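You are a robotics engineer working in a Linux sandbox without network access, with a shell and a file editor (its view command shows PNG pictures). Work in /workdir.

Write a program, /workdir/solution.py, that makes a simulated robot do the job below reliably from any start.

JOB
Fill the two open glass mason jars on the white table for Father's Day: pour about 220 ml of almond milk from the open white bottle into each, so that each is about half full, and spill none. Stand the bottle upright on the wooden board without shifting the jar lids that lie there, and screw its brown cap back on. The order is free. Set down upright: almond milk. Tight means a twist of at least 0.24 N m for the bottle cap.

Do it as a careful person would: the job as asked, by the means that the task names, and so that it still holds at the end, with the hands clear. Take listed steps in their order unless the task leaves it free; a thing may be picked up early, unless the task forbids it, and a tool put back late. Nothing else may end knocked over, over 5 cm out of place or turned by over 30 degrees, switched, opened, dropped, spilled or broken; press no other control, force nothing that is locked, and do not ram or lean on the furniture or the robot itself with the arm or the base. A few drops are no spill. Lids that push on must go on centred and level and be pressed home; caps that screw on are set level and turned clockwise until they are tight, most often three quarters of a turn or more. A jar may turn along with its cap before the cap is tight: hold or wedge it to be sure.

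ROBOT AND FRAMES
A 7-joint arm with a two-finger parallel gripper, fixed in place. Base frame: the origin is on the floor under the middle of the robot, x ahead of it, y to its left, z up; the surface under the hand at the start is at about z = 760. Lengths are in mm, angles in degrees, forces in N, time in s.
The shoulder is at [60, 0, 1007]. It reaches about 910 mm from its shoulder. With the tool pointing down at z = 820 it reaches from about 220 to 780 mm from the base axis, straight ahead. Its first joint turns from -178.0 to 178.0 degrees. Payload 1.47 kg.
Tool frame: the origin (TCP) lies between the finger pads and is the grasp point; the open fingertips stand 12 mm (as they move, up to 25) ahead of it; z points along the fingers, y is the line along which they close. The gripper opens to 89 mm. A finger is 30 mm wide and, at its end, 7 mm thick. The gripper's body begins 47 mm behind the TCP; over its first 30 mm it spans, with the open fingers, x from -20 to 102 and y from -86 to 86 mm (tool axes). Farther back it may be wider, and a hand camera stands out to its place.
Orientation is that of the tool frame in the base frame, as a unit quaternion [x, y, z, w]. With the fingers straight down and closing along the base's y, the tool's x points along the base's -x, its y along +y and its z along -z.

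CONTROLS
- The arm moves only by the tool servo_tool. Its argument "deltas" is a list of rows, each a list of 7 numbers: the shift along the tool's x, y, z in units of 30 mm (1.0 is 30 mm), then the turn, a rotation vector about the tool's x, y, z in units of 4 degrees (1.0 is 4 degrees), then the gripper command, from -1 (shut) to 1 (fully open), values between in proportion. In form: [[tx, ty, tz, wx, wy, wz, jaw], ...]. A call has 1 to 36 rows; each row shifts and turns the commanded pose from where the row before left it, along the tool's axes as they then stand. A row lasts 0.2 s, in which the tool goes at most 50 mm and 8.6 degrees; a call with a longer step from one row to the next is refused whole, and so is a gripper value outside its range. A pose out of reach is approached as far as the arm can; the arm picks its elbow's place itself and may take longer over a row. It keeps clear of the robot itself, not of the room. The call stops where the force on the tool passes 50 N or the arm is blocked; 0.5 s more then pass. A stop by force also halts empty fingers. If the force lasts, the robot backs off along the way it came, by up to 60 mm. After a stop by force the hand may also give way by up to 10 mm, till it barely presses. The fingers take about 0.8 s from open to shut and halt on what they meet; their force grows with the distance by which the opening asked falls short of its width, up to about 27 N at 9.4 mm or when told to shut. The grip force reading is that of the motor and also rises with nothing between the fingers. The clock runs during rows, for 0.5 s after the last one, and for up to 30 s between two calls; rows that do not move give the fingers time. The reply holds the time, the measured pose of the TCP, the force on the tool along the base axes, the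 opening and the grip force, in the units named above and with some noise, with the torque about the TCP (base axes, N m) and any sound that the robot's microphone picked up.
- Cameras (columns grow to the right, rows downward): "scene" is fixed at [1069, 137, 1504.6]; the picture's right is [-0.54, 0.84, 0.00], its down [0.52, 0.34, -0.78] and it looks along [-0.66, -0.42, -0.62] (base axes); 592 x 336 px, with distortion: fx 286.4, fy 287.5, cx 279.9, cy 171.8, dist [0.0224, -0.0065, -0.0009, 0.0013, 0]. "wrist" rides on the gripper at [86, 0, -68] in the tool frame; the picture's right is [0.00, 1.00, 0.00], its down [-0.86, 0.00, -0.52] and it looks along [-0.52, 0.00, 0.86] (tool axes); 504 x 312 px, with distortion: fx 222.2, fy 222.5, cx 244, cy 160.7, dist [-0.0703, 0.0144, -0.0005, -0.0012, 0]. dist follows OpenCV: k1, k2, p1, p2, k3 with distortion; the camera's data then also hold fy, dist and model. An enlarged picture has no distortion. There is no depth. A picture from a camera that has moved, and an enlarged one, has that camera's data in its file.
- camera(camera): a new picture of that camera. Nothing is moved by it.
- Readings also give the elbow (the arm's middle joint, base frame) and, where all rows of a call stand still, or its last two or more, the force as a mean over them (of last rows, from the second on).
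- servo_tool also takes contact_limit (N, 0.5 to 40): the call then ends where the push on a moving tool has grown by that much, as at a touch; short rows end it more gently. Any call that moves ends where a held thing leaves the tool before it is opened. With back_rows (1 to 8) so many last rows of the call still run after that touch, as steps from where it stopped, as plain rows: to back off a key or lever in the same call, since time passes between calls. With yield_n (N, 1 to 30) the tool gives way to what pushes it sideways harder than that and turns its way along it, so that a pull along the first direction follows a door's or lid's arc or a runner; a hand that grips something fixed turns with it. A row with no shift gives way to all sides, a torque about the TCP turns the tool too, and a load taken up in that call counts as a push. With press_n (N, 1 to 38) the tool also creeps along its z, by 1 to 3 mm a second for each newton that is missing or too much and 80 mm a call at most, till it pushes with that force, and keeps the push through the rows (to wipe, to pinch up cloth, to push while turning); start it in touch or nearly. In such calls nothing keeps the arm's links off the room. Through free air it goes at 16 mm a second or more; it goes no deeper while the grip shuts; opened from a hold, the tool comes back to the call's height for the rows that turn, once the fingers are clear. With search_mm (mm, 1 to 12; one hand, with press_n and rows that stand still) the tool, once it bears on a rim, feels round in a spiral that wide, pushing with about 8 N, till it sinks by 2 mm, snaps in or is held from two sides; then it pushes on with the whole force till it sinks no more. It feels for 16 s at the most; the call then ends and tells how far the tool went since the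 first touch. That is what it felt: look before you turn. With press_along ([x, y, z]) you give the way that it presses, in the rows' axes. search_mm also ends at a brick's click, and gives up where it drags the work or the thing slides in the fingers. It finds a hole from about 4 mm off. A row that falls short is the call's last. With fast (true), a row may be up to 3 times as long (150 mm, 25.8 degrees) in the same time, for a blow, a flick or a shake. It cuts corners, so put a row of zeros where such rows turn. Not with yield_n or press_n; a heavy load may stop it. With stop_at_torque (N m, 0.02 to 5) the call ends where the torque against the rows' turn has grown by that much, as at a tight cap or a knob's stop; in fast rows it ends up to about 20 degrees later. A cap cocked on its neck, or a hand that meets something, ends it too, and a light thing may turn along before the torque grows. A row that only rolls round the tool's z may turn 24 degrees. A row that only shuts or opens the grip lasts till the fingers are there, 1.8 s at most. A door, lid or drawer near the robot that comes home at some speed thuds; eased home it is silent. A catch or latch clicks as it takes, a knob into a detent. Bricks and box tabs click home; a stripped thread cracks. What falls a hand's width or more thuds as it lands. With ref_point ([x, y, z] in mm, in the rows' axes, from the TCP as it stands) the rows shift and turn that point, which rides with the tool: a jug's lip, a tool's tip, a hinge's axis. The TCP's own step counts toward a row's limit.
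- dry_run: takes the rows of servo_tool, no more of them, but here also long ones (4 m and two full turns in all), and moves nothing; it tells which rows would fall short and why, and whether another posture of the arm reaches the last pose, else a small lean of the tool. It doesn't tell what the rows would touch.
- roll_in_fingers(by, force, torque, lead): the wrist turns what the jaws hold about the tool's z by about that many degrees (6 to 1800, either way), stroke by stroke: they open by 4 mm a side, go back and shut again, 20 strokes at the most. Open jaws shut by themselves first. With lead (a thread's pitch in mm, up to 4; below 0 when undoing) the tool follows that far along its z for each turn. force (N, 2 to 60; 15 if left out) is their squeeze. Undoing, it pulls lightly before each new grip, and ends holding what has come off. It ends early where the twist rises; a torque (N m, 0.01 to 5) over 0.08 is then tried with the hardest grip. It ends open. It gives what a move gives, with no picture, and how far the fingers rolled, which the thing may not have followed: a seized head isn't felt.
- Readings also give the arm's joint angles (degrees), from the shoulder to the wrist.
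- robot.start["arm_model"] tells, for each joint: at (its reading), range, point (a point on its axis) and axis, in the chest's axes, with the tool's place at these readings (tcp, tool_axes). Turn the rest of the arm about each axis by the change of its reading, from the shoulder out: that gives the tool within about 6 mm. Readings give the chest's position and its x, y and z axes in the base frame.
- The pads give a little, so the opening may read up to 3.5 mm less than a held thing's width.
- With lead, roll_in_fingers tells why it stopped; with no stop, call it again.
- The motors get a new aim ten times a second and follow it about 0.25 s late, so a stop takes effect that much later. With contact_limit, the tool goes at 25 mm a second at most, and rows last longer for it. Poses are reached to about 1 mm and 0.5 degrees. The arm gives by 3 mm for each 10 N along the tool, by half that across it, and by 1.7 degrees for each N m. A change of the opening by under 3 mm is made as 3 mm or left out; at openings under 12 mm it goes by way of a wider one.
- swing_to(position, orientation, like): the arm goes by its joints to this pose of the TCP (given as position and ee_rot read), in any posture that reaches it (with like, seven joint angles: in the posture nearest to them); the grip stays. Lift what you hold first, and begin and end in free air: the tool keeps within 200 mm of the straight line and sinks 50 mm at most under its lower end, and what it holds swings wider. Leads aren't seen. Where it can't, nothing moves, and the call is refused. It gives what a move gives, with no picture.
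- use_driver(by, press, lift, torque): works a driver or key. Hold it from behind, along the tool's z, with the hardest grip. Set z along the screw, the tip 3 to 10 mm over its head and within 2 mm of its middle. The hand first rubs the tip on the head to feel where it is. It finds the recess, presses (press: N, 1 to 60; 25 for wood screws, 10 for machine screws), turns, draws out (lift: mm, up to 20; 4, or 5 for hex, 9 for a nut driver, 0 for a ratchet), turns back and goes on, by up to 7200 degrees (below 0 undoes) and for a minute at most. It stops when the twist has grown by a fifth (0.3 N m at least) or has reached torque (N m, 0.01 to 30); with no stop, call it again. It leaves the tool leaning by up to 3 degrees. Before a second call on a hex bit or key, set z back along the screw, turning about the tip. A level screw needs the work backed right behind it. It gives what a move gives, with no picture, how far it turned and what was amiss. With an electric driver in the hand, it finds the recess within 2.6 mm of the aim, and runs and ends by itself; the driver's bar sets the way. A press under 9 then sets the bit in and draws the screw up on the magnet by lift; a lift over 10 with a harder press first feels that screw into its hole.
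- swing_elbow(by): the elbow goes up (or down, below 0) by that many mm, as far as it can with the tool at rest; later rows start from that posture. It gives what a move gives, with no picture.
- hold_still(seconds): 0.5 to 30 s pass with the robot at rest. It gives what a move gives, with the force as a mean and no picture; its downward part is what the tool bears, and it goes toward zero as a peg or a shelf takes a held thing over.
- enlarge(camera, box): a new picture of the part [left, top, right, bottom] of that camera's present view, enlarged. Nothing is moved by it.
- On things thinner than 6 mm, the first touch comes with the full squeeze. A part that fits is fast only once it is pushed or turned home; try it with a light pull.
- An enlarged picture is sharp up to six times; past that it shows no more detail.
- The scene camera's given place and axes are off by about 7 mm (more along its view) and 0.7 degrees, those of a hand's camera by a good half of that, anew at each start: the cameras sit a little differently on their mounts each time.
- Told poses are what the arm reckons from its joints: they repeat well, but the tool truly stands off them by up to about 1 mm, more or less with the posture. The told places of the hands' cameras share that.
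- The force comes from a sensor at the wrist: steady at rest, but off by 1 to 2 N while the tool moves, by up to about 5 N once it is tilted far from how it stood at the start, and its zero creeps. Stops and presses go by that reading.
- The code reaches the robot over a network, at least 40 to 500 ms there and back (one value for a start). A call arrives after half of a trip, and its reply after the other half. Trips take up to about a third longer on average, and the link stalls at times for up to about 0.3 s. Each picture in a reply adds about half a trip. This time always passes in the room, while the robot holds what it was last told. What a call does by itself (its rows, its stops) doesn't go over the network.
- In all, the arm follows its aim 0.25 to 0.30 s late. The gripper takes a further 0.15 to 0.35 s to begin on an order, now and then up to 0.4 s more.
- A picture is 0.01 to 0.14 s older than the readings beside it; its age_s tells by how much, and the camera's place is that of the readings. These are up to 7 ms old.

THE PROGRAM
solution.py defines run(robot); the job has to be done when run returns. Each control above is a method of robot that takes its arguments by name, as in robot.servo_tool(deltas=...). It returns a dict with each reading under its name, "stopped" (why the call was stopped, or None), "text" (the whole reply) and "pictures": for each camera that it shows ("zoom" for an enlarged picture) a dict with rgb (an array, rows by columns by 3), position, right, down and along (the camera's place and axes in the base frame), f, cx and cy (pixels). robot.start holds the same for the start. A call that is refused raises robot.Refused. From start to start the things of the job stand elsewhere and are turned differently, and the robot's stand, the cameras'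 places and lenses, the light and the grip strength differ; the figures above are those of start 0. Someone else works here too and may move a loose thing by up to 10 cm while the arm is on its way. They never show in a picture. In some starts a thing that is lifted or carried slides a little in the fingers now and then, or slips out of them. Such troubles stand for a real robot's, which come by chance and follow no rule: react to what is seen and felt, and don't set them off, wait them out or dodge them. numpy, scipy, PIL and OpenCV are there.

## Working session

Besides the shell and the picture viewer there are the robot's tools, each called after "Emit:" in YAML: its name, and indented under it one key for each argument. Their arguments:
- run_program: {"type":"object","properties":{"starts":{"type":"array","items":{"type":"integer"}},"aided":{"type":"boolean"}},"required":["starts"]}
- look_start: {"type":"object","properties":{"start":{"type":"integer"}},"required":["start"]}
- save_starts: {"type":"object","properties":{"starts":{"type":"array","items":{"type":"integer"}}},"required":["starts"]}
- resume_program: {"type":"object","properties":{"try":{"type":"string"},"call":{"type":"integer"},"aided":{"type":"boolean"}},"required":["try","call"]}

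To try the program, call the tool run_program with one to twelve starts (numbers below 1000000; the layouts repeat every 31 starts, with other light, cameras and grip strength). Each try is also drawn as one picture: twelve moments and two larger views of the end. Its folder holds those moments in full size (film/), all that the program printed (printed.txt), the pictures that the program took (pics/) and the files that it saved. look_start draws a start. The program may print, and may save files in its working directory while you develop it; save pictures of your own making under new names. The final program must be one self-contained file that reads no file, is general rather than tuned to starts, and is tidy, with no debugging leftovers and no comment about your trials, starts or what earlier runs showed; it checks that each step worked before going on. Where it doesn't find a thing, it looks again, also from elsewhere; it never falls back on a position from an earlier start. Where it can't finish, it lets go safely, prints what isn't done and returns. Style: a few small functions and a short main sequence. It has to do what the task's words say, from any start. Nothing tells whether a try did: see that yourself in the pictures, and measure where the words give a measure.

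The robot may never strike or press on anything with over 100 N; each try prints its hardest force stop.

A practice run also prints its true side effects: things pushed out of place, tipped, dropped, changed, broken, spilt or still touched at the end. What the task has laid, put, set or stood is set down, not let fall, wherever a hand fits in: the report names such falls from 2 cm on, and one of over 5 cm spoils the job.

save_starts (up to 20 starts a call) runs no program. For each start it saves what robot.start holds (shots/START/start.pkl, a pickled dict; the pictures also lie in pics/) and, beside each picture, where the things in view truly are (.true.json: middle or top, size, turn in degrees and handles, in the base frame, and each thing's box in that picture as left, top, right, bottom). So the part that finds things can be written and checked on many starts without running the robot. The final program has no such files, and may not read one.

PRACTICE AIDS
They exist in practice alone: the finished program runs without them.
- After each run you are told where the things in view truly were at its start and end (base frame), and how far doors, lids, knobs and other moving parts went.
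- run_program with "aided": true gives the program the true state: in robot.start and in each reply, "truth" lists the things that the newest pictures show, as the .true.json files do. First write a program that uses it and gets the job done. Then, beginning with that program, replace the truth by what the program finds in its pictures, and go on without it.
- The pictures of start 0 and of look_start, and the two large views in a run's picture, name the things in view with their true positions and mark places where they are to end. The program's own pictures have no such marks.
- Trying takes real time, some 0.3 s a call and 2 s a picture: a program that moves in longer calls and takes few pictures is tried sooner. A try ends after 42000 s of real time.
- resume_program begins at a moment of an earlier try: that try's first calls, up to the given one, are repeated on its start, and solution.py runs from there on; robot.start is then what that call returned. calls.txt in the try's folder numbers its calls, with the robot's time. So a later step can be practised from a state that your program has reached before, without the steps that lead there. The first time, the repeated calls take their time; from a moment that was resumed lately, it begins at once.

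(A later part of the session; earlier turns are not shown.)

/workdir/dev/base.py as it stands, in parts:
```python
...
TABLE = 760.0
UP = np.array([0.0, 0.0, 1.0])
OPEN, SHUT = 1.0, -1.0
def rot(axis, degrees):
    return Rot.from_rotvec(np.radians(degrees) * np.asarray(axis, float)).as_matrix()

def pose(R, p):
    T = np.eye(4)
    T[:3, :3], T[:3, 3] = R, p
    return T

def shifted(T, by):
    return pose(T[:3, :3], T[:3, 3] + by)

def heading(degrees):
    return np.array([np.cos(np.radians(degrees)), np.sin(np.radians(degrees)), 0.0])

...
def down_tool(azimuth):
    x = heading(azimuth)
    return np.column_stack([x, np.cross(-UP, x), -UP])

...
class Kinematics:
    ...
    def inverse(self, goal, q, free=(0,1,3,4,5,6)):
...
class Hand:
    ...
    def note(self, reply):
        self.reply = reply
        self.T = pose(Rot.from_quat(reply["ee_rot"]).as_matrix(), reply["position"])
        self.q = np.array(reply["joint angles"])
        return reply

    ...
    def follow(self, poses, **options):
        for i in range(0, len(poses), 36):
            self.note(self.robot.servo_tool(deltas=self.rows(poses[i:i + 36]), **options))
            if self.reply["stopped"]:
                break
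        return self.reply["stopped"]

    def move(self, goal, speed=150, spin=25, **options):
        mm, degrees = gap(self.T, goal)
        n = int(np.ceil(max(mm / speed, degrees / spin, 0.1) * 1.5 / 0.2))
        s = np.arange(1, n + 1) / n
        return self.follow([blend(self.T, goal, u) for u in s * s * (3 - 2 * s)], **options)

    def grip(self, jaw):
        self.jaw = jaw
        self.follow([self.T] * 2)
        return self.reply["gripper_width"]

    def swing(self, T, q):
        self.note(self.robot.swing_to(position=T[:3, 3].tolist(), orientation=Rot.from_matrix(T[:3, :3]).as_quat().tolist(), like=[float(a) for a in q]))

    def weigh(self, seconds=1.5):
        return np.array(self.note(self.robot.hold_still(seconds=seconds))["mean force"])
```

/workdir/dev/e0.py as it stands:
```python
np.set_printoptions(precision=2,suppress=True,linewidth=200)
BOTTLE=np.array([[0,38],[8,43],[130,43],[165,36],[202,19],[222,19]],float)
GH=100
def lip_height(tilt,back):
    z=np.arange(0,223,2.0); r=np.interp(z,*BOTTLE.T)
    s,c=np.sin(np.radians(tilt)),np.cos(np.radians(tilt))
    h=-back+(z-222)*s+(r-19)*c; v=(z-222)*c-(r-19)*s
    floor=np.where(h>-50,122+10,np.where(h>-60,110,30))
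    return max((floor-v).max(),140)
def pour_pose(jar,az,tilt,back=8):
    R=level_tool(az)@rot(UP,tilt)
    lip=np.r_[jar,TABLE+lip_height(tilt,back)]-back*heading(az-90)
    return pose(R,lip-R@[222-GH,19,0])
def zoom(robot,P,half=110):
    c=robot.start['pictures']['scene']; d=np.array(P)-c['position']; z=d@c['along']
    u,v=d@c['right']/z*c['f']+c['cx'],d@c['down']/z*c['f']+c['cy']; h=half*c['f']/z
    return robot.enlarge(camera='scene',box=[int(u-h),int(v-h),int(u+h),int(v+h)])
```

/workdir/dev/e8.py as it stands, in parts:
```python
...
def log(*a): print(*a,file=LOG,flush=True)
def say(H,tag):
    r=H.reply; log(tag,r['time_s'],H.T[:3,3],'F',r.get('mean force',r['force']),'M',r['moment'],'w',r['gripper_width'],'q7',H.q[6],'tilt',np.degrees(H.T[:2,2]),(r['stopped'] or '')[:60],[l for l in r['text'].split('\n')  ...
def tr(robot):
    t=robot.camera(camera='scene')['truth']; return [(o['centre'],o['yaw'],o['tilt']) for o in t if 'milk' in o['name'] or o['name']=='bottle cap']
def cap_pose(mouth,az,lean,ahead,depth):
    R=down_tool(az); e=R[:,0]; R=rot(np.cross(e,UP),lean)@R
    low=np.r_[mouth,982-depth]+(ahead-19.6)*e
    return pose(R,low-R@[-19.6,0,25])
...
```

```bash
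cd /workdir && cat runs/015_start0/log.txt | cut -c1-150
```

```text
start 202.2 [  84.9 -438.9 1065.3] F [-0.46, -0.07, -0.3] M [0.02, -0.05, -0.02] w 44.7 q7 -88.8 tilt [-0.24  0.34]  []
[([154.0, -561.0, 871.0], 50.0, 0), ([84.0, -438.0, 1049.0], -134.0, 0)]
[([154.0, -561.0, 871.0], 50.0, 0), ([154.0, -562.0, 1030.0], -55.0, 0)]
-- (0, 0)
down 212.4 [ 151.5 -571.4 1008. ] F [0.0, -0.3, -0.3] M [0.05, -0.01, -0.01] w 44.7 q7 -163.1 tilt [ 2.54 11.74]  []
hook 216.3 [ 153.9 -563.4 1006.7] F [-0.23, -0.75, -0.07] M [0.02, -0.05, -0.02] w 44.7 q7 -162.5 tilt [ 1.91 11.8 ]  []
[([154.0, -560.0, 871.0], 50.0, 1), ([155.0, -560.0, 991.0], -55.0, 12)]
level 220.7 [ 154.5 -558.5 1003.4] F [-0.63, -0.92, 0.16] M [0.01, -0.07, 0.0] w 44.7 q7 -161.1 tilt [ 0.15 -0.18]  []
[([154.0, -560.0, 871.0], 50.0, 0), ([155.0, -559.0, 987.0], -55.0, 0)]
centre 222.6 [ 153.8 -561.  1000.9] F [-0.4, 0.5, -0.6] M [0.03, -0.05, -0.01] w 44.7 q7 -161.2 tilt [ 0.16 -0.01]  []
in 226.2 [ 154.4 -560.9  996.1] F [-0.02, 0.03, -0.02] M [0.03, 0.0, -0.02] w 44.7 q7 -161.1 tilt [ 0.16 -0.01]  []
[([155.0, -561.0, 871.0], 50.0, 0), ([155.0, -561.0, 980.0], -55.0, 0)]
out 230.7 [ 154.1 -561.1 1013.3] F [-0.39, 0.04, -0.28] M [-0.01, -0.05, -0.01] w 44.7 q7 -160.7 tilt [ 0.16 -0.02]  []
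-- (2, 0)
down 235.2 [ 154.2 -569.7 1008.1] F [0.0, 0.0, -0.2] M [0.01, 0.01, 0.0] w 44.7 q7 -162.9 tilt [ 2.19 11.62]  []
hook 239.1 [ 155.6 -562.  1006.3] F [-0.22, -0.57, -0.28] M [0.04, 0.0, 0.0] w 44.7 q7 -162.8 tilt [ 2.1  11.54]  []
[([156.0, -559.0, 872.0], 49.0, 1), ([156.0, -559.0, 990.0], -54.0, 12)]
level 243.5 [ 157.  -555.7 1003.5] F [-0.69, -0.84, 0.07] M [0.0, -0.08, -0.01] w 44.7 q7 -160.3 tilt [-0.09 -0.07]  []
[([156.0, -559.0, 872.0], 49.0, 1), ([157.0, -556.0, 987.0], -55.0, 0)]
centre 245.6 [ 156.1 -559.2 1001.2] F [-0.8, -0.5, -0.5] M [0.0, -0.06, -0.01] w 44.7 q7 -160.5 tilt [-0.09 -0.07]  []
in 248.8 [ 156.7 -558.6  995.9] F [0.12, -0.07, 0.02] M [0.1, -0.07, -0.01] w 44.7 q7 -160.4 tilt [-0.16  0.01]  []
[([157.0, -559.0, 871.0], 49.0, 0), ([157.0, -559.0, 980.0], -55.0, 0)]
out 253.4 [ 156.3 -559.5 1013.5] F [-0.36, -0.23, -0.34] M [0.04, -0.03, -0.02] w 44.7 q7 -160.5 tilt [-0.09 -0.07]  []
-- (-2, 0)
down 257.9 [ 155.8 -571.2 1007.8] F [0.0, -0.3, -0.1] M [0.05, 0.01, 0.0] w 44.7 q7 -162.6 tilt [ 1.92 11.96]  []
hook 261.6 [ 157.  -563.6 1006.5] F [-0.19, -0.86, -0.03] M [0.06, -0.01, -0.01] w 44.7 q7 -162.6 tilt [ 2.28 11.52]  []
[([158.0, -559.0, 871.0], 50.0, 0), ([158.0, -561.0, 990.0], -55.0, 12)]
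level 265.9 [ 158.3 -558.7 1003.1] F [-0.27, -0.1, -0.17] M [0.04, -0.05, 0.0] w 44.7 q7 -160.6 tilt [-0.31  0.19]  []
[([158.0, -559.0, 871.0], 49.0, 0), ([159.0, -559.0, 987.0], -55.0, 0)]
centre 267.6 [ 157.  -560.9 1001. ] F [-0.2, 0.5, -0.7] M [0.02, -0.06, 0.0] w 44.7 q7 -160.4 tilt [-0.02 -0.16]  []
in 270.9 [ 157.9 -560.4  995.8] F [0.49, -0.48, 0.35] M [0.03, -0.03, -0.01] w 44.7 q7 -160.3 tilt [ 0.06 -0.25]  []
[([159.0, -561.0, 871.0], 49.0, 0), ([158.0, -561.0, 980.0], -55.0, 0)]
out 275.5 [ 157.5 -560.9 1014. ] F [-0.31, -0.15, -0.43] M [-0.01, -0.03, -0.01] w 44.7 q7 -160.4 tilt [-0.02 -0.16]  []
-- (0, 2)
down 280.0 [ 160.4 -571.4 1007.9] F [0.0, -0.1, -0.6] M [0.03, 0.0, -0.01] w 44.7 q7 -162.6 tilt [ 2.35 11.6 ]  []
hook 283.8 [ 161.3 -563.  1006.2] F [-0.38, -0.85, -0.07] M [0.03, 0.04, 0.0] w 44.7 q7 -162.3 tilt [ 1.98 12.03]  []
[([161.0, -559.0, 871.0], 49.0, 1), ([162.0, -560.0, 990.0], -54.0, 12)]
level 288.2 [ 162.5 -557.7 1003.4] F [-0.83, -0.42, -0.48] M [0.03, -0.02, -0.02] w 44.7 q7 -160.0 tilt [-0.09 -0.07]  []
[([161.0, -559.0, 871.0], 49.0, 1), ([163.0, -558.0, 987.0], -55.0, 0)]
centre 290.1 [ 161.7 -559.8 1001.5] F [-0.7, 0.1, -0.1] M [0.01, 0.0, -0.01] w 44.7 q7 -160.1 tilt [-0.09 -0.07]  []
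in 293.3 [ 162.  -560.2  995.6] F [-0.18, 0.53, -0.42] M [0.08, -0.03, -0.01] w 44.7 q7 -160.2 tilt [-0.09 -0.07]  []
[([162.0, -560.0, 871.0], 49.0, 0), ([162.0, -561.0, 980.0], -55.0, 0)]
out 297.9 [ 161.6 -560.3 1014.4] F [0.0, 0.14, -0.51] M [0.0, 0.02, -0.01] w 44.7 q7 -160.2 tilt [-0.09 -0.07]  []
-- (0, -2)
down 302.4 [ 159.5 -569.8 1008.4] F [0.0, -0.5, -0.4] M [0.09, -0.01, -0.01] w 44.7 q7 -162.6 tilt [ 2.36 11.6 ]  []
hook 306.4 [ 160.1 -561.4 1005.9] F [0.4, -0.78, -0.24] M [0.06, -0.03, -0.02] w 44.7 q7 -162.4 tilt [ 2.08 11.95]  []
[([162.0, -558.0, 871.0], 49.0, 1), ([161.0, -559.0, 990.0], -54.0, 12)]
level 310.8 [ 161.9 -555.9 1003.9] F [-0.11, -0.7, -0.17] M [-0.03, -0.05, -0.01] w 44.7 q7 -160.3 tilt [-0.16  0.01]  []
[([162.0, -558.0, 871.0], 49.0, 1), ([162.0, -556.0, 988.0], -55.0, 0)]
centre 312.9 [ 160.3 -558.6 1000.8] F [0.6, 0.1, -0.1] M [-0.04, -0.03, -0.02] w 44.7 q7 -160.3 tilt [ 0.13 -0.34]  []
in 316.0 [ 161.2 -558.5  995.8] F [0.45, -0.1, -0.25] M [0.01, -0.03, 0.0] w 44.7 q7 -160.4 tilt [ 0.07 -0.09]  []
[([162.0, -559.0, 871.0], 49.0, 0), ([161.0, -559.0, 980.0], -55.0, 0)]
out 320.5 [ 161.3 -558.4 1014.6] F [-0.14, 0.16, -0.26] M [-0.02, -0.02, -0.01] w 44.7 q7 -160.4 tilt [-0.01 -0.16]  []
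-- (3, 3)
down 324.8 [ 163.3 -566.7 1007.6] F [0.0, -0.2, 0.0] M [0.04, 0.01, -0.01] w 44.7 q7 -162.3 tilt [ 2.08 11.39]  []
hook 328.7 [ 164.4 -558.9 1006.4] F [0.03, -0.48, -0.61] M [0.04, 0.06, 0.01] w 44.7 q7 -162.1 tilt [ 2.06 11.95]  []
[([164.0, -556.0, 872.0], 49.0, 1), ([165.0, -556.0, 990.0], -54.0, 12)]
level 333.1 [ 166.  -552.9 1003.6] F [-0.29, -0.52, -0.14] M [-0.03, 0.07, -0.01] w 44.7 q7 -159.7 tilt [ 0.06 -0.25]  []
[([164.0, -556.0, 872.0], 49.0, 1), ([166.0, -553.0, 987.0], -55.0, 0)]
centre 335.1 [ 165.9 -555.2 1000.7] F [-0.6, -0.4, -0.3] M [0.02, -0.01, -0.02] w 44.7 q7 -159.8 tilt [ 0.06 -0.25]  []
in 338.6 [ 165.7 -555.3  995.8] F [-0.16, 0.56, -0.2] M [0.05, 0.01, -0.01] w 44.7 q7 -159.8 tilt [-0.22  0.26]  []
[([166.0, -555.0, 871.0], 49.0, 0), ([166.0, -556.0, 980.0], -55.0, 0)]
out 343.1 [ 166.2 -555.9 1013.6] F [0.16, -0.03, -0.48] M [0.01, 0.01, -0.01] w 44.7 q7 -159.7 tilt [-0.22  0.26]  []
-- (-3, -3)
down 348.0 [ 159.9 -567.7 1007.3] F [0.2, -0.3, -0.3] M [0.06, 0.03, -0.01] w 44.7 q7 -162.9 tilt [ 2.27 11.69]  []
hook 351.9 [ 162.9 -559.9 1006.7] F [0.83, -0.64, -0.43] M [0.04, 0.03, -0.01] w 44.7 q7 -162.6 tilt [ 2.27 11.69]  []
[([166.0, -555.0, 871.0], 49.0, 0), ([164.0, -557.0, 991.0], -54.0, 12)]
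level 356.3 [ 163.7 -555.8 1006.9] F [1.89, -0.62, 5.52] M [-0.01, -0.18, -0.02] w 44.7 q7 -160.2 tilt [0. 0.]  []
[([166.0, -555.0, 871.0], 49.0, 0), ([164.0, -556.0, 991.0], -55.0, 0)]
centre 359.0 [ 163.4 -556.7 1006.5] F [1.9, 2.8, 13.1] M [0.22, -0.23, -0.02] w 44.7 q7 -160.4 tilt [0.09 0.07]  []
in 361.9 [ 162.6 -555.5 1006.9] F [0.53, -0.37, 0.52] M [0.0, -0.01, -0.01] w 44.4 q7 -159.9 tilt [-0.06  0.25]  []
[([166.0, -555.0, 871.0], 49.0, 0), ([163.0, -556.0, 991.0], -55.0, 1)]
out 364.9 [ 162.7 -555.7 1013.3] F [-0.09, 0.21, -0.44] M [-0.05, 0.01, -0.01] w 44.4 q7 -159.9 tilt [-0.15  0.18]  []
-- (-3, 3)
down 369.5 [ 166.5 -568.9 1007.5] F [0.4, 0.2, -0.4] M [-0.01, 0.05, 0.0] w 44.4 q7 -162.1 tilt [ 2.03 11.63]  []
hook 373.3 [ 167.7 -561.1 1006.8] F [-0.76, -0.64, 2.18] M [0.01, 0.04, -0.01] w 44.4 q7 -162.1 tilt [ 2.3  11.85]  []
[([167.0, -555.0, 871.0], 49.0, 1), ([169.0, -558.0, 991.0], -54.0, 13)]
level 377.7 [ 168.7 -556.3 1007. ] F [-2.43, 0.04, 6.47] M [0.02, 0.15, -0.03] w 44.4 q7 -159.4 tilt [-0.03 -0.32]  []
[([167.0, -555.0, 871.0], 49.0, 0), ([169.0, -557.0, 991.0], -55.0, 0)]
centre 380.4 [ 167.8 -558.3 1006.8] F [-2.3, 3.2, 14.1] M [0.09, 0.25, -0.04] w 44.4 q7 -159.7 tilt [-0.34 -0.13]  []
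in 383.4 [ 169.5 -558.  1006.6] F [-0.11, 0.23, -0.34] M [-0.04, -0.01, -0.02] w 44.4 q7 -159.8 tilt [0.09 0.07]  []
[([166.0, -555.0, 871.0], 49.0, 0), ([170.0, -558.0, 991.0], -55.0, 1)]
out 386.4 [ 169.4 -557.9 1013.8] F [-0.07, 0.04, -0.37] M [-0.02, -0.01, -0.01] w 44.4 q7 -159.8 tilt [0.09 0.07]  []
-- (3, -3)
down 391.1 [ 161.3 -562.1 1007.8] F [0.4, -0.5, 0.9] M [-0.06, -0.02, -0.03] w 44.4 q7 -162.8 tilt [ 2.35 11.6 ]  []
hook 395.0 [ 163.  -554.2 1006. ] F [0.61, -0.69, -0.49] M [0.01, 0.02, 0.0] w 44.4 q7 -162.6 tilt [ 2.35 11.6 ]  []
[([165.0, -552.0, 872.0], 49.0, 1), ([164.0, -552.0, 990.0], -54.0, 13)]
level 399.4 [ 164.2 -548.8 1003. ] F [0.02, -0.4, -0.28] M [-0.03, -0.03, 0.0] w 44.4 q7 -159.9 tilt [0.03 0.32]  []
[([165.0, -552.0, 872.0], 49.0, 1), ([164.0, -549.0, 987.0], -55.0, 1)]
centre 401.3 [ 162.9 -550.7 1000.9] F [0.4, -0.4, -0.7] M [-0.02, -0.02, -0.01] w 44.4 q7 -159.9 tilt [-0.12 -0.4 ]  []
in 404.6 [ 163.3 -551.6  995.9] F [-0.43, 0.79, -0.26] M [-0.01, -0.02, -0.01] w 44.4 q7 -160.1 tilt [0.03 0.32]  []
[([164.0, -551.0, 871.0], 49.0, 0), ([164.0, -552.0, 980.0], -55.0, 0)]
out 409.3 [ 163.6 -551.8 1013.7] F [-0.16, 0.12, -0.45] M [-0.02, 0.0, -0.02] w 44.4 q7 -160.0 tilt [0.03 0.32]  []
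-- (0, 0)
down 413.8 [ 162.1 -561.1 1008.2] F [0.3, -0.1, -0.6] M [0.03, 0.02, -0.01] w 44.4 q7 -163.0 tilt [ 2.17 11.78]  []
hook 417.5 [ 163.5 -554.3 1005.7] F [0.19, -0.61, -0.44] M [0.0, 0.04, 0.01] w 44.4 q7 -162.4 tilt [ 2.23 11.77]  []
[([164.0, -550.0, 871.0], 49.0, 0), ([164.0, -551.0, 990.0], -54.0, 12)]
level 421.9 [ 164.9 -548.1 1003.3] F [-0.05, -0.64, -0.85] M [-0.03, -0.02, 0.0] w 44.4 q7 -159.7 tilt [-0.02 -0.16]  []
[([164.0, -550.0, 871.0], 49.0, 0), ([165.0, -549.0, 988.0], -55.0, 0)]
centre 423.8 [ 163.9 -550.8 1001.4] F [-0.3, 0.8, -0.9] M [0.0, -0.05, -0.02] w 44.4 q7 -160.5 tilt [-0.01 -0.16]  []
in 427.5 [ 163.6 -550.9  995.6] F [-0.08, -0.22, -0.13] M [-0.04, 0.0, 0.0] w 44.7 q7 -159.9 tilt [-0.16  0.02]  []
[([164.0, -552.0, 871.0], 49.0, 0), ([164.0, -552.0, 980.0], -55.0, 0)]
out 432.1 [ 163.8 -550.9 1014.8] F [0.12, -0.03, -0.37] M [0.02, 0.0, -0.01] w 44.4 q7 -160.2 tilt [0.19 0.31]  []
```

```bash
cd /workdir && sed -n 104,120p runs/015_start0/calls.txt; head -5 dev/e8.py > /dev/null; cat > dev/e9.py <<'E'
def run(robot):
    H=Hand(robot); H.jaw=SHUT; H.weigh(); say(H,'start'); rad=lambda p: np.degrees(np.arctan2(p[1],p[0]-60))
    t=tr(robot); log(t); b=np.array(t[0][0][:2]); az=rad(b)+160
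    H.move(cap_pose(b,az,0,0,-40)); 
    H.move(cap_pose(b,az,14,-5,-6),speed=40)
    H.follow([cap_pose(b,az,14,-5,d) for d in np.linspace(-6,3.5,6)]+[cap_pose(b,az,14,a,4.5) for a in np.linspace(-5,4,8)]+[cap_pose(b,az,a,4,4.5) for a in np.linspace(14,0,13)],contact_limit=4); say(H,'level')
    H.move(cap_pose(b,az,0,0.5,6),speed=5); H.move(cap_pose(b,az,0,0.5,15),speed=6,contact_limit=3); H.weigh(.5); say(H,'in'); log(tr(robot))
    if H.T[2,3]>1000: return
    for k in range(3):
        H.note(robot.servo_tool(deltas=[[0,0,0,0,0,0,-1]]*3+[[0,0,0,0,0,2.5,-1]]*10,press_n=7)); say(H,'run'); log(tr(robot))
    H.move(shifted(H.T,UP*2),speed=10); H.weigh(); say(H,'up')
    H.grip(2*56/89-1); T=H.T.copy(); H.move(T@pose(rot(UP,-150),[0,0,0]),spin=60);H.move(T@pose(rot(UP,-295),[0,0,0]),spin=60); H.grip(SHUT); say(H,'shut'); log(tr(robot))
    xy=H.T[:2,3].copy()
    for press in (10,20,30,38):
        for k in range(2):
            d=H.T[:3,:3].T@np.r_[xy-H.T[:2,3],0]/30
            H.note(robot.servo_tool(deltas=[[d[0]/4,d[1]/4,0,0,0,0,-1]]*4+[[0,0,0,0,0,0,-1]]*3,press_n=press)); say(H,'press %d'%press)
        for k in range(3):
            H.note(robot.servo_tool(deltas=[[0,0,0,0,0,1,-1]]*5,press_n=press,stop_at_torque=0.5)); say(H,'turn %d'%press); log(tr(robot))
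            if H.T[2,3]<980: return
    H.move(shifted(H.T,UP*11),speed=10); say(H,'up'); H.weigh(); say(H,'up'); H.grip(OPEN); H.move(shifted(H.T,UP*60)); log(tr(robot))
E
sed -i '/^def run/,$d' dev/e8.py; cat dev/base.py dev/e0.py dev/e8.py dev/e9.py > solution.py
```

```text
104 202.2 s hold_still
105 202.2 s camera
106 207.4 s servo_tool
107 207.5 s camera
108 207.6 s camera
109 209.4 s servo_tool
110 212.4 s servo_tool
111 215.2 s servo_tool
112 216.3 s hold_still
113 216.4 s camera
114 219.6 s servo_tool
115 220.7 s hold_still
116 220.7 s camera
117 222.6 s servo_tool
118 225.1 s servo_tool
119 226.2 s hold_still
120 226.2 s camera
```

Emit:
resume_program:
  try: "008_start0"
  call: 103
  aided: true

```text
start 0: the program ran to its end; ended at 279 s after 50 calls; force stops 0; side effects: milk is still touched; milk/cap is still touched; picture: runs/016_start0/film.png
truly, at the start (base frame, mm): original almond milk bottle middle [154.0, -590.0, 871.0], turned 49.0 degrees; mason jar middle [334.0, -551.0, 821.0], turned -38.0 degrees; mason jar middle [483.0, -440.0, 821.0], turned -173.0 degrees; backing board top [728.0, -177.0, 793.0], turned -135.0 degrees; bottle cap middle [85.0, -438.0, 768.0], turned -135.0 degrees
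truly, at the end (base frame, mm): original almond milk bottle middle [160.0, -559.0, 871.0], turned -172.0 degrees; mason jar middle [334.0, -551.0, 821.0], turned -38.0 degrees; mason jar middle [483.0, -440.0, 821.0], turned -173.0 degrees; backing board top [728.0, -177.0, 793.0], turned -135.0 degrees; bottle cap middle [159.0, -559.0, 977.0], turned -176.0 degrees; centre punch middle [332.0, -682.0, 765.0], turned -60.0 degrees; clippers handle middle [433.0, -575.0, 765.0], turned to 20.0 degrees (shut 0.0, open 20.0); wire clippers middle [451.0, -608.0, 765.0], turned 25.0 degrees; kitchen scale middle [272.0, -859.0, 769.0], turned -135.0 degrees; paper straw middle [549.0, -727.0, 858.0], turned 159.0 degrees
truly, parts that move: clippers handle turns from 0 (shut) to 20 (open) degrees: 20 at the start, 20 to 20 on the way, 20 at the end
```

```bash
cd /workdir && cat runs/016_start0/log.txt | cut -c1-160
```

```text
start 202.2 [  84.9 -438.9 1065.3] F [-0.46, -0.07, -0.3] M [0.02, -0.05, -0.02] w 44.7 q7 -88.8 tilt [-0.24  0.34]  []
[([154.0, -561.0, 871.0], 50.0, 0), ([84.0, -438.0, 1049.0], -134.0, 0)]
level 215.3 [ 154.5 -558.9 1003. ] F [-0.6, -0.9, -0.4] M [0.04, -0.11, 0.0] w 44.7 q7 -160.8 tilt [ 0.06 -0.25]  []
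in 220.3 [ 154.2 -559.7  995.8] F [-0.68, 0.47, -0.11] M [0.04, -0.04, -0.01] w 44.7 q7 -160.8 tilt [-0.16  0.01]  []
[([155.0, -560.0, 871.0], 50.0, 0), ([155.0, -560.0, 980.0], -55.0, 0)]
run 223.6 [ 153.5 -561.6  995.4] F [-1.4, 0.2, 7.4] M [0.23, 0.01, 0.03] w 44.7 q7 -63.5 tilt [-0.11  0.02]  []
[([152.0, -561.0, 871.0], 37.0, 1), ([153.0, -560.0, 979.0], -155.0, 1)]
run 226.9 [ 154.  -561.1  994.6] F [-0.7, 1.3, 6.5] M [0.08, -0.16, 0.02] w 44.7 q7 32.8 tilt [ 0.31 -0.09]  []
[([154.0, -558.0, 872.0], 23.0, 1), ([155.0, -559.0, 978.0], 105.0, 1)]
run 230.2 [ 154.6 -562.   993.5] F [0.4, -1.2, 5.0] M [-0.35, 0.02, 0.05] w 44.7 q7 128.4 tilt [-0.28 -0.75]  []
[([157.0, -562.0, 871.0], -4.0, 1), ([156.0, -562.0, 977.0], 5.0, 1)]
up 233.4 [ 154.3 -560.9  993.5] F [0.21, -1.56, 3.74] M [-0.3, 0.06, 0.02] w 44.7 q7 128.9 tilt [-0.17 -0.79]  []
shut 246.1 [ 154.3 -560.5  994. ] F [0.11, -0.11, 0.11] M [0.07, -0.09, 0.0] w 44.7 q7 -156.8 tilt [ 0.46 -0.8 ]  []
[([156.0, -562.0, 872.0], -4.0, 1), ([154.0, -562.0, 977.0], 6.0, 1)]
press 10 248.2 [ 154.7 -561.   993.9] F [0.73, 1.18, 8.7] M [0.25, 0.1, 0.0] w 44.7 q7 -156.6 tilt [ 0.12 -0.92]  []
press 10 250.2 [ 154.  -560.3  993.8] F [0.25, 1.42, 10.19] M [0.18, 0.21, 0.02] w 44.7 q7 -156.4 tilt [-0.15 -1.12]  []
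turn 10 251.8 [ 152.  -561.7  993.9] F [-1.7, -1.6, 9.6] M [0.09, 0.34, 0.08] w 44.7 q7 -137.0 tilt [-0.4  -1.23]  []
[([151.0, -566.0, 872.0], -23.0, 1), ([151.0, -563.0, 978.0], -14.0, 1)]
turn 10 253.5 [ 150.7 -561.   993.1] F [-2.6, -0.7, 8.9] M [0.3, 0.25, 0.08] w 44.7 q7 -117.6 tilt [-0.45 -0.86]  []
[([148.0, -563.0, 871.0], -41.0, 1), ([149.0, -562.0, 977.0], -34.0, 1)]
turn 10 255.2 [ 152.1 -559.9  992.6] F [-2.2, 2.6, 10.3] M [0.46, 0.02, 0.02] w 44.7 q7 -98.4 tilt [-0.06 -0.47]  []
[([150.0, -560.0, 871.0], -61.0, 0), ([150.0, -560.0, 977.0], -54.0, 0)]
press 20 257.3 [ 153.1 -561.4  992.3] F [-3.37, 4.82, 19.8] M [0.53, 0.06, 0.0] w 44.7 q7 -98.1 tilt [-0.26 -0.73]  []
press 20 259.3 [ 154.3 -561.2  992.3] F [-4.0, 4.3, 19.95] M [0.55, 0.24, 0.03] w 44.7 q7 -97.9 tilt [-0.48 -0.75]  []
turn 20 260.9 [ 156.4 -562.6  992. ] F [-1.6, 0.1, 18.9] M [0.22, 0.08, 0.2] w 44.7 q7 -79.0 tilt [ 0.17 -1.38]  []
[([154.0, -562.0, 871.0], -75.0, 0), ([154.0, -562.0, 977.0], -73.0, 0)]
turn 20 262.6 [ 156.9 -563.1  991.7] F [-0.3, -1.3, 19.4] M [0.26, 0.03, 0.12] w 44.7 q7 -59.6 tilt [ 0.43 -1.74]  []
[([155.0, -562.0, 871.0], -91.0, 0), ([155.0, -562.0, 977.0], -94.0, 0)]
turn 20 264.3 [ 156.9 -562.9  991.3] F [-0.8, 0.2, 19.7] M [0.05, 0.03, 0.19] w 44.7 q7 -40.5 tilt [ 0.38 -1.77]  []
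[([156.0, -561.0, 871.0], -109.0, 0), ([156.0, -561.0, 977.0], -113.0, 0)]
press 30 266.4 [ 156.9 -562.8  991.1] F [2.14, -0.88, 29.28] M [0.15, -0.08, 0.17] w 44.7 q7 -40.6 tilt [ 0.67 -2.26]  []
press 30 268.4 [ 155.6 -561.8  991.4] F [4.19, -3.43, 30.27] M [0.14, -0.25, 0.03] w 44.7 q7 -40.6 tilt [ 1.01 -2.65]  []
turn 30 270.0 [ 149.4 -559.5  986.9] F [-3.2, 0.2, 26.4] M [0.1, -0.05, 0.2] w 44.7 q7 -21.3 tilt [ 0.33 -2.25]  []
[([149.0, -557.0, 871.0], -128.0, 0), ([149.0, -557.0, 977.0], -132.0, 0)]
turn 30 271.7 [ 151.9 -559.6  984.2] F [-0.3, 1.2, 27.0] M [0.09, 0.02, 0.21] w 44.7 q7 -2.2 tilt [ 0.18 -2.18]  []
[([152.0, -557.0, 871.0], -145.0, 0), ([152.0, -557.0, 977.0], -149.0, 0)]
turn 30 273.4 [ 150.9 -560.5  980. ] F [-1.1, 0.4, 28.7] M [0.2, 0.32, 0.27] w 44.4 q7 17.1 tilt [-0.22 -2.34]  []
[([152.0, -558.0, 871.0], -160.0, 0), ([152.0, -558.0, 977.0], -164.0, 0)]
press 38 275.5 [ 151.1 -560.6  979.8] F [-3.71, 5.79, 38.04] M [0.27, 0.36, 0.06] w 44.4 q7 17.8 tilt [-0.26 -2.5 ]  []
press 38 277.5 [ 151.9 -560.7  979.7] F [-7.38, 5.51, 37.93] M [0.2, 0.42, 0.01] w 44.4 q7 18.3 tilt [-0.42 -2.48]  []
turn 38 279.1 [ 157.5 -560.6  976.3] F [-1.4, 3.6, 34.7] M [0.21, 0.06, 0.18] w 45.9 q7 36.7 tilt [ 0.24 -2.2 ]  []
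[([160.0, -559.0, 871.0], -172.0, 0), ([159.0, -559.0, 977.0], -176.0, 0)]
```

```bash
cd /workdir && cat > dev/e10.py <<'E'
def rel(robot):
    t=robot.camera(camera='scene')['truth']; b=[o for o in t if 'milk' in o['name']]; c=[o for o in t if o['name']=='bottle cap']
    if not (b and c):
        t=t+robot.camera(camera='wrist')['truth']; b=[o for o in t if 'milk' in o['name']]; c=[o for o in t if o['name']=='bottle cap']
    return b[0]['centre'],b[0]['yaw'],b[0]['tilt'],c[0]['yaw'],'rel',(c[0]['yaw']-b[0]['yaw']+180)%360-180
def twist(H,press,n=3,jaw=-1):
    H.note(H.robot.servo_tool(deltas=[[0,0,0,0,0,0,jaw]]*8,press_n=press)); say(H,'press %d'%press)
    for k in range(n):
        H.note(H.robot.servo_tool(deltas=[[0,0,0,0,0,1,jaw]]*4,press_n=press,stop_at_torque=0.45)); say(H,'turn %d'%press); log(rel(H.robot))
        if H.reply['stopped']: break
    H.move(shifted(H.T,UP*press*.45),speed=10); H.weigh(.5); say(H,'up')
def run(robot):
    H=Hand(robot); rad=lambda p: np.degrees(np.arctan2(p[1],p[0]-60))
    t=robot.start['truth']; b=np.array([o['centre'][:2] for o in t if 'milk' in o['name']][0]); bo=[o for o in t if 'board' in o['name']][0]
    cap=bo['top'][:2]+rot(UP,bo['yaw']+90)[:2,:2]@[-270,-640]
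    C=pose(down_tool(rad(cap)+160),np.r_[cap,TABLE+25]); P=shifted(C,300*UP)
    H.swing(P,H.kin.inverse(P,[rad(cap),0,0,90,0,90,-160]))
    H.move(shifted(C,60*UP)); H.grip(2*56/89-1); H.move(C,speed=60); H.grip(SHUT); say(H,'cap')
    H.move(shifted(C,280*UP)); az=rad(b)+160
    H.move(cap_pose(b,az,0,0,-40)); 
    H.move(cap_pose(b,az,14,-5,-6),speed=40)
    H.follow([cap_pose(b,az,14,-5,d) for d in np.linspace(-6,3.5,6)]+[cap_pose(b,az,14,a,4.5) for a in np.linspace(-5,4,8)]+[cap_pose(b,az,a,4,4.5) for a in np.linspace(14,0,13)],contact_limit=4); say(H,'level')
    H.move(cap_pose(b,az,0,0.5,6),speed=5); H.move(cap_pose(b,az,0,0.5,15),speed=6,contact_limit=3); H.weigh(.5); say(H,'in'); log(tr(robot))
    if H.T[2,3]>1000: return
    H.note(robot.servo_tool(deltas=[[0,0,0,0,0,0,-1]]*3+[[0,0,0,0,0,2.5,-1]]*31,press_n=7)); say(H,'run'); log(rel(robot))
    H.move(shifted(H.T,UP*3),speed=10); H.grip(2*56/89-1); T=pose(down_tool(rad(b)+160),H.T[:3,3]); H.move(T@pose(rot(UP,150),[0,0,0]),spin=60);H.move(T,spin=60); H.grip(SHUT); say(H,'shut')
    log('TABLE'); twist(H,10); z=H.T[2,3]
    g=np.array(bo['top'][:2]); g=g-55*heading(rad(g))[:2]
    H.move(shifted(H.T,UP*70)); H.move(shifted(H.T,-150*heading(rad(b))+UP*70)); H.weigh(); say(H,'lifted')
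    H.move(pose(down_tool(rad(g)+160),np.r_[np.r_[60,0]+400*heading(rad(g))[:2],z+150]))
    G=pose(down_tool(rad(g)+160),np.r_[g,z+33]); H.move(shifted(G,30*UP)); H.move(shifted(G,8*UP)); H.move(shifted(G,-8*UP),speed=6,contact_limit=5); H.weigh(); say(H,'board'); log(rel(robot))
    log('BOARD'); twist(H,10); twist(H,20)
    H.grip(2*56/89-1); H.move(shifted(H.T,UP*25)); H.grip(2*26/89-1); c=rel(robot)[0]
    G=pose(down_tool(rad(g)+160),np.r_[c[:2],H.T[2,3]]); H.move(G); H.move(shifted(G,-25*UP),speed=8,contact_limit=3); say(H,'tips')
    twist(H,38,jaw=H.jaw); H.move(shifted(H.T,UP*15))
E
cat dev/base.py dev/e0.py dev/e8.py dev/e10.py > solution.py
```

```text
(no output)
```

Emit:
run_program:
  starts: [1,3]
  aided: true

```text
start 1: the program ran to its end; ended at 138 s after 73 calls; force stops 0; side effects: none; picture: runs/017_start1/film.png
truly, at the start (base frame, mm): original almond milk bottle middle [448.0, -292.0, 871.0], turned -50.0 degrees; mason jar middle [448.0, -158.0, 821.0], turned -100.0 degrees; mason jar middle [454.0, 8.0, 821.0], turned 7.0 degrees; backing board top [590.0, 390.0, 793.0], turned -90.0 degrees
truly, at the end (base frame, mm): original almond milk bottle middle [548.0, 363.0, 904.0], turned -153.0 degrees; mason jar middle [448.0, -158.0, 821.0], turned -100.0 degrees; mason jar middle [454.0, 8.0, 821.0], turned 7.0 degrees; bottle cap middle [548.0, 362.0, 1010.0], turned -96.0 degrees; screw band middle [550.0, 275.0, 801.0], turned -29.0 degrees; drilled jar lid middle [550.0, 275.0, 796.0], turned -29.0 degrees; pine backing board middle [591.0, 340.0, 776.0], turned -90.0 degrees; screw band middle [653.0, 183.0, 801.0], turned -15.0 degrees; pilot-holed jar lid middle [653.0, 183.0, 796.0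], turned -15.0 degrees; drill chuck middle [753.0, 194.0, 796.0], turned to -0.0 degrees (shut 0.0, open 360.0); chalk marker middle [532.0, 631.0, 768.0], turned -86.0 degrees; marker cap middle [583.0, 635.0, 768.0], turned -86.0 degrees; drill trigger middle [842.0, 205.0, 795.0], slid to -0.0 (shut 0.0, open 7.0); drill speed switch middle [815.0, 130.0, 794.0], slid to 0.0 (shut 0.0, open 9.0); cordless drill middle [868.0, 205.0, 794.0], turned 153.0 degrees
truly, parts that move: clippers handle turns from 0 (shut) to 20 (open) degrees: 20 at the start, 20 to 20 on the way, 20 at the end; drill chuck turns from 0 (shut) to 360 (open) degrees: -0 at the start, -0 to -0 on the way, -0 at the end; drill speed switch slides from 0 (shut) to 9 (open) mm: 0 at the start, 0 to 0 on the way, 0 at the end; drill trigger slides from 0 (shut) to 7 (open) mm: -0 at the start, -0 to -0 on the way, -0 at the end

start 3: the program ran to its end; ended at 138 s after 72 calls; force stops 0; side effects: milk/cap is still touched; picture: runs/017_start3/film.png
truly, at the start (base frame, mm): original almond milk bottle middle [478.0, -267.0, 871.0], turned -157.0 degrees; mason jar middle [579.0, -149.0, 821.0], turned -21.0 degrees; mason jar middle [456.0, 18.0, 821.0], turned 103.0 degrees; backing board top [590.0, 390.0, 793.0], turned -90.0 degrees
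truly, at the end (base frame, mm): original almond milk bottle middle [548.0, 363.0, 904.0], turned 97.0 degrees; mason jar middle [579.0, -149.0, 821.0], turned -21.0 degrees; mason jar middle [456.0, 18.0, 821.0], turned 103.0 degrees; backing board top [590.0, 390.0, 793.0], turned -90.0 degrees; bottle cap middle [548.0, 363.0, 1010.0], turned -95.0 degrees; screw band middle [550.0, 275.0, 801.0], turned -29.0 degrees; drilled jar lid middle [550.0, 275.0, 796.0], turned -29.0 degrees; pine backing board middle [591.0, 340.0, 776.0], turned -90.0 degrees; screw band middle [653.0, 183.0, 801.0], turned -15.0 degrees; pilot-holed jar lid middle [653.0, 183.0, 796.0], turned -15.0 degrees; drill chuck middle [753.0, 194.0, 796.0], turned to -0.0 degrees (shut 0.0, open 360.0); chalk marker middle [532.0, 631.0, 768.0], turned -86.0 degrees; marker cap middle [583.0, 635.0, 768.0], turned -86.0 degrees; drill trigger middle [842.0, 205.0, 795.0], slid to -0.0 (shut 0.0, open 7.0); cordless drill middle [868.0, 205.0, 794.0], turned 153.0 degrees; oval chalkboard sticker middle [614.0, 701.0, 761.0], turned -94.0 degrees
truly, parts that move: clippers handle turns from 0 (shut) to 20 (open) degrees: 20 at the start, 20 to 20 on the way, 20 at the end; kitchen scale tare button slides from 0 (shut) to 2 (open) mm: -0 at the start, -0 to -0 on the way, -0 at the end; drill chuck turns from 0 (shut) to 360 (open) degrees: -0 at the start, -0 to -0 on the way, -0 at the end; drill trigger slides from 0 (shut) to 7 (open) mm: -0 at the start, -0 to -0 on the way, -0 at the end
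```

```bash
cd /workdir && cat runs/017_start1/log.txt runs/017_start3/log.txt | cut -c1-160
```

```text
cap 15.3 [ 319.2 -249.5  785. ] F [-0.26, 0.39, 0.31] M [-0.06, -0.03, 0.01] w 44.4 q7 -160.3 tilt [0.32 0.07]  []
level 29.0 [ 447.2 -289.4 1002.3] F [0.6, -0.7, -0.4] M [-0.03, -0.03, 0.01] w 44.4 q7 -160.1 tilt [0.05 0.1 ]  []
in 33.6 [ 447.3 -292.   996. ] F [-0.63, -0.36, -0.18] M [0.04, 0.04, 0.0] w 44.4 q7 -160.0 tilt [-0.01 -0.26]  []
[([447.0, -293.0, 871.0], -50.0, 0), ([448.0, -293.0, 980.0], -83.0, 0)]
run 41.1 [ 447.9 -292.3  993.1] F [-1.6, 0.5, 7.4] M [0.12, 0.17, 0.12] w 44.0 q7 149.7 tilt [-0.13 -0.34]  []
([449.0, -292.0, 871.0], -111.0, 0, -33.0, 'rel', 78.0)
shut 55.2 [ 447.9 -291.2  990.7] F [0.53, 0.29, 0.19] M [0.02, -0.09, -0.02] w 44.4 q7 -160.4 tilt [-0.2   0.11]  []
TABLE
press 10 57.5 [ 448.  -291.   990.7] F [-0.97, 2.62, 8.98] M [0.1, -0.1, -0.04] w 44.4 q7 -160.5 tilt [0.21 0.15]  []
turn 10 58.9 [ 448.3 -293.3  990.5] F [0.8, -0.2, 9.3] M [-0.04, -0.05, 0.1] w 44.4 q7 -145.0 tilt [0.48 0.07]  []
([448.0, -294.0, 871.0], -125.0, 0, -49.0, 'rel', 76.0)
turn 10 60.4 [ 448.2 -293.3  990.5] F [-0.1, -0.6, 9.4] M [-0.11, -0.05, 0.18] w 44.4 q7 -128.8 tilt [ 0.57 -0.07]  []
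([448.0, -294.0, 871.0], -139.0, 0, -65.0, 'rel', 74.0)
turn 10 61.9 [ 448.6 -293.1  990.5] F [-0.1, 0.0, 9.6] M [-0.15, -0.03, 0.16] w 44.4 q7 -112.7 tilt [ 0.46 -0.22]  []
([448.0, -294.0, 871.0], -153.0, 0, -80.0, 'rel', 73.0)
up 64.5 [ 448.3 -293.   990.5] F [1.44, -0.73, 3.97] M [-0.07, -0.07, 0.03] w 44.4 q7 -112.8 tilt [ 0.16 -0.02]  []
lifted 70.4 [ 327.7 -201.2 1127.4] F [-0.14, 0.19, -6.74] M [-0.02, -0.05, 0.0] w 44.4 q7 -108.8 tilt [-0.14  0.18]  []
board 88.8 [ 545.9  358.  1023.5] F [-0.07, 0.21, -5.65] M [-0.04, -0.02, 0.01] w 44.4 q7 -154.5 tilt [-0.13  0.1 ]  []
([547.0, 358.0, 904.0], -33.0, 0, 41.0, 'rel', 74.0)
BOARD
press 10 91.1 [ 546.1  358.3 1023.5] F [-0.89, -0.52, 2.5] M [0.25, 0.16, -0.01] w 44.4 q7 -154.5 tilt [0.06 0.36]  []
turn 10 92.8 [ 546.   359.2 1023.4] F [-1.0, 0.9, 2.3] M [0.28, -0.05, 0.01] w 44.4 q7 -139.1 tilt [0.11 0.34]  []
([547.0, 359.0, 904.0], -48.0, 0, 26.0, 'rel', 74.0)
turn 10 94.4 [ 546.3  359.1 1023.3] F [-0.5, 1.1, 3.4] M [0.23, -0.07, 0.12] w 44.4 q7 -123.8 tilt [0.18 0.44]  []
([547.0, 359.0, 904.0], -64.0, 0, 10.0, 'rel', 74.0)
turn 10 95.9 [ 545.8  358.1 1023.1] F [-0.6, 0.3, 3.9] M [0.12, -0.08, 0.07] w 44.4 q7 -108.2 tilt [0.16 0.55]  []
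([547.0, 357.0, 904.0], -80.0, 0, -7.0, 'rel', 73.0)
up 98.5 [ 545.6  357.9 1023.2] F [0.6, 1.39, -0.62] M [0.02, -0.03, 0.02] w 44.4 q7 -108.0 tilt [-0.19  0.17]  []
press 20 100.8 [ 545.6  358.2 1023.3] F [-2.49, -1.51, 11.14] M [0.01, 0.36, -0.09] w 44.0 q7 -108.0 tilt [0.03 0.11]  []
turn 20 102.2 [ 546.1  358.5 1023.2] F [-1.0, -1.0, 13.6] M [-0.07, 0.31, 0.19] w 44.0 q7 -92.9 tilt [0.3  0.12]  []
([547.0, 357.0, 904.0], -95.0, 0, -21.0, 'rel', 74.0)
turn 20 103.7 [ 545.8  358.1 1023.2] F [-2.0, -2.0, 13.9] M [-0.04, 0.33, 0.15] w 44.0 q7 -77.4 tilt [ 0.26 -0.02]  []
([546.0, 356.0, 904.0], -111.0, 0, -37.0, 'rel', 74.0)
turn 20 105.2 [ 545.3  358.5 1023.5] F [-2.0, -0.5, 13.6] M [-0.01, 0.4, 0.16] w 44.0 q7 -62.2 tilt [0.23 0.1 ]  []
([545.0, 356.0, 904.0], -126.0, 0, -53.0, 'rel', 73.0)
up 108.4 [ 545.1  358.  1023.5] F [-0.05, 1.24, 2.53] M [0.06, 0.28, 0.02] w 44.0 q7 -61.8 tilt [-0.32 -0.03]  []
tips 122.5 [ 545.   356.6 1042.9] F [-0.2, 0.2, 0.5] M [-0.05, -0.02, 0.01] w 26.4 q7 -154.0 tilt [ 0.36 -0.06] stopped in row 8: the force on the tool changed 
press 38 125.8 [ 545.3  356.6 1042.4] F [-5.05, -3.33, 29.72] M [-0.48, 0.5, 0.04] w 24.8 q7 -154.1 tilt [1.07 0.62]  []
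turn 38 128.2 [ 546.2  357.  1042.6] F [-3.8, -2.7, 38.3] M [-0.39, 0.49, 0.17] w 19.2 q7 -139.1 tilt [1.25 0.92]  []
([546.0, 359.0, 904.0], -132.0, 0, -66.0, 'rel', 66.0)
turn 38 130.7 [ 546.4  358.6 1041.3] F [-2.3, -1.5, 36.6] M [0.03, 0.32, 0.38] w 25.6 q7 -123.8 tilt [1.46 1.43]  []
([547.0, 362.0, 904.0], -138.0, 0, -80.0, 'rel', 58.0)
turn 38 132.2 [ 547.3  360.4 1041.2] F [-2.0, -0.1, 37.6] M [0.15, 0.22, 0.43] w 25.6 q7 -108.6 tilt [2.01 1.71]  []
([549.0, 364.0, 904.0], -152.0, 0, -95.0, 'rel', 57.0)
up 136.6 [ 546.9  359.7 1041.9] F [1.59, 2.7, 18.2] M [0.2, -0.04, 0.09] w 23.6 q7 -107.8 tilt [1.39 1.16]  []
cap 15.5 [ 319.7 -250.5  785.6] F [0.06, 0.08, -0.07] M [-0.03, 0.03, 0.0] w 44.5 q7 -159.8 tilt [-0.06 -0.1 ]  []
level 29.2 [ 476.2 -264.4 1002.7] F [0.5, -0.7, -0.5] M [-0.05, 0.02, 0.0] w 44.5 q7 -159.5 tilt [-0.05 -0.1 ]  []
in 34.0 [ 477.5 -266.4  996.3] F [-0.09, 0.34, 0.11] M [-0.03, 0.02, -0.01] w 44.5 q7 -159.5 tilt [-0.05 -0.1 ]  []
[([477.0, -266.0, 871.0], -157.0, 0), ([477.0, -266.0, 980.0], -79.0, 0)]
run 41.5 [ 478.5 -267.7  993.6] F [-0.2, -0.7, 6.1] M [0.09, 0.19, 0.05] w 43.9 q7 149.6 tilt [ 0.11 -0.12]  []
([478.0, -268.0, 871.0], 142.0, 0, -29.0, 'rel', -171.0)
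shut 55.9 [ 477.6 -266.7  990.8] F [-0.75, -0.08, 0.02] M [-0.04, 0.03, -0.02] w 44.5 q7 -160.2 tilt [ 0.1  -0.05]  []
TABLE
press 10 58.1 [ 478.3 -267.1  991. ] F [-2.93, 1.05, 9.15] M [0.18, 0.08, -0.03] w 44.5 q7 -160.3 tilt [0.51 0.  ]  []
turn 10 59.5 [ 480.1 -266.6  991.1] F [-0.3, -0.2, 8.8] M [0.18, -0.25, 0.07] w 44.5 q7 -144.5 tilt [ 0.89 -0.32]  []
([481.0, -268.0, 871.0], 127.0, 0, -44.0, 'rel', -171.0)
turn 10 61.1 [ 480.6 -266.4  991.1] F [-0.7, 0.5, 10.4] M [-0.04, -0.06, 0.12] w 44.5 q7 -128.7 tilt [ 0.84 -0.44]  []
([481.0, -267.0, 871.0], 115.0, 0, -59.0, 'rel', -174.0)
turn 10 62.7 [ 479.3 -267.8  990.7] F [0.0, -0.7, 9.0] M [-0.06, 0.04, 0.16] w 44.5 q7 -112.6 tilt [ 0.5  -0.78]  []
([479.0, -269.0, 871.0], 100.0, 0, -75.0, 'rel', -175.0)
up 65.4 [ 478.4 -267.4  991. ] F [0.66, -1.7, 3.79] M [-0.21, 0.12, 0.04] w 44.5 q7 -112.0 tilt [ 0.26 -0.67]  []
lifted 71.4 [ 351.1 -187.  1128.1] F [0.07, 0.04, -6.71] M [-0.02, 0.01, -0.01] w 44.5 q7 -110.9 tilt [ 0.06 -0.25]  []
board 89.0 [ 545.4  357.5 1024.8] F [-0.38, 0.11, -5.58] M [0.0, -0.03, -0.01] w 44.5 q7 -153.1 tilt [-0.31 -0.28]  []
([545.0, 357.0, 904.0], -144.0, 1, 42.0, 'rel', -174.0)
BOARD
press 10 91.4 [ 545.3  358.2 1024.4] F [-1.84, -0.79, 2.38] M [-0.1, 0.2, -0.02] w 44.5 q7 -153.0 tilt [-0.21 -0.15]  []
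turn 10 92.8 [ 546.8  356.6 1024.3] F [1.5, 0.2, 4.4] M [0.05, -0.09, 0.02] w 44.5 q7 -138.0 tilt [0.46 0.  ]  []
([548.0, 357.0, 904.0], -160.0, 0, 26.0, 'rel', -174.0)
turn 10 94.4 [ 545.9  357.3 1024.3] F [-0.1, -0.4, 4.1] M [-0.1, -0.13, 0.07] w 44.5 q7 -122.5 tilt [0.47 0.05]  []
([547.0, 357.0, 904.0], -176.0, 0, 10.0, 'rel', -174.0)
turn 10 96.0 [ 545.9  356.8 1024.3] F [0.6, 0.7, 3.0] M [-0.08, -0.16, 0.09] w 44.5 q7 -107.3 tilt [ 0.33 -0.09]  []
([547.0, 357.0, 904.0], 169.0, 0, -6.0, 'rel', -175.0)
up 98.7 [ 545.3  356.7 1024.1] F [0.04, -0.32, -2.53] M [-0.13, -0.28, 0.01] w 44.5 q7 -107.2 tilt [ 0.16 -0.28]  []
press 20 100.9 [ 545.3  357.1 1023.9] F [-2.12, -2.13, 10.74] M [-0.34, -0.03, 0.04] w 44.5 q7 -107.1 tilt [ 0.41 -0.23]  []
turn 20 102.4 [ 546.1  357.5 1023.8] F [-0.7, -1.8, 12.4] M [-0.33, 0.05, 0.18] w 44.5 q7 -91.9 tilt [ 0.37 -0.29]  []
([547.0, 357.0, 904.0], 152.0, 0, -22.0, 'rel', -174.0)
turn 20 104.0 [ 545.9  357.5 1023.7] F [0.3, -1.0, 13.5] M [-0.44, 0.15, 0.15] w 44.5 q7 -76.6 tilt [ 0.29 -0.18]  []
([546.0, 357.0, 904.0], 137.0, 0, -38.0, 'rel', -175.0)
turn 20 105.6 [ 545.4  357.8 1024. ] F [0.3, -0.2, 13.6] M [-0.31, 0.17, 0.17] w 43.9 q7 -61.2 tilt [ 0.09 -0.07]  []
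([546.0, 358.0, 904.0], 121.0, 0, -54.0, 'rel', -175.0)
up 109.0 [ 545.4  357.3 1024. ] F [1.06, -0.44, 2.47] M [-0.12, -0.04, 0.01] w 44.5 q7 -60.8 tilt [-0.06 -0.25]  []
tips 123.4 [ 545.4  356.9 1042.9] F [-0.6, 0.0, 0.2] M [-0.04, -0.05, -0.01] w 26.5 q7 -152.8 tilt [0. 0.] stopped in row 7: the force on the tool changed by as
press 38 126.1 [ 545.5  357.1 1042.4] F [-4.47, -4.24, 28.38] M [-0.42, 0.51, 0.05] w 25.5 q7 -152.6 tilt [1.22 0.4 ]  []
turn 38 128.0 [ 545.7  358.8 1042.2] F [-3.0, -2.4, 37.9] M [-0.38, 0.37, 0.35] w 25.2 q7 -138.4 tilt [1.02 0.7 ]  []
([546.0, 360.0, 904.0], 116.0, 0, -68.0, 'rel', 176.0)
turn 38 129.6 [ 546.5  359.1 1041.9] F [-1.3, -2.3, 36.6] M [-0.26, 0.35, 0.38] w 25.5 q7 -122.8 tilt [1.16 0.89]  []
([547.0, 362.0, 904.0], 110.0, 0, -82.0, 'rel', 168.0)
turn 38 132.4 [ 546.9  360.3 1041.4] F [-2.1, -0.8, 35.2] M [0.09, 0.1, 0.19] w 26.8 q7 -107.2 tilt [1.55 1.71]  []
([548.0, 363.0, 904.0], 97.0, 0, -95.0, 'rel', 168.0)
up 136.9 [ 546.8  360.3 1042.2] F [1.54, 2.57, 17.2] M [0.09, -0.01, -0.01] w 23.7 q7 -106.6 tilt [1.15 1.1 ]  []
```

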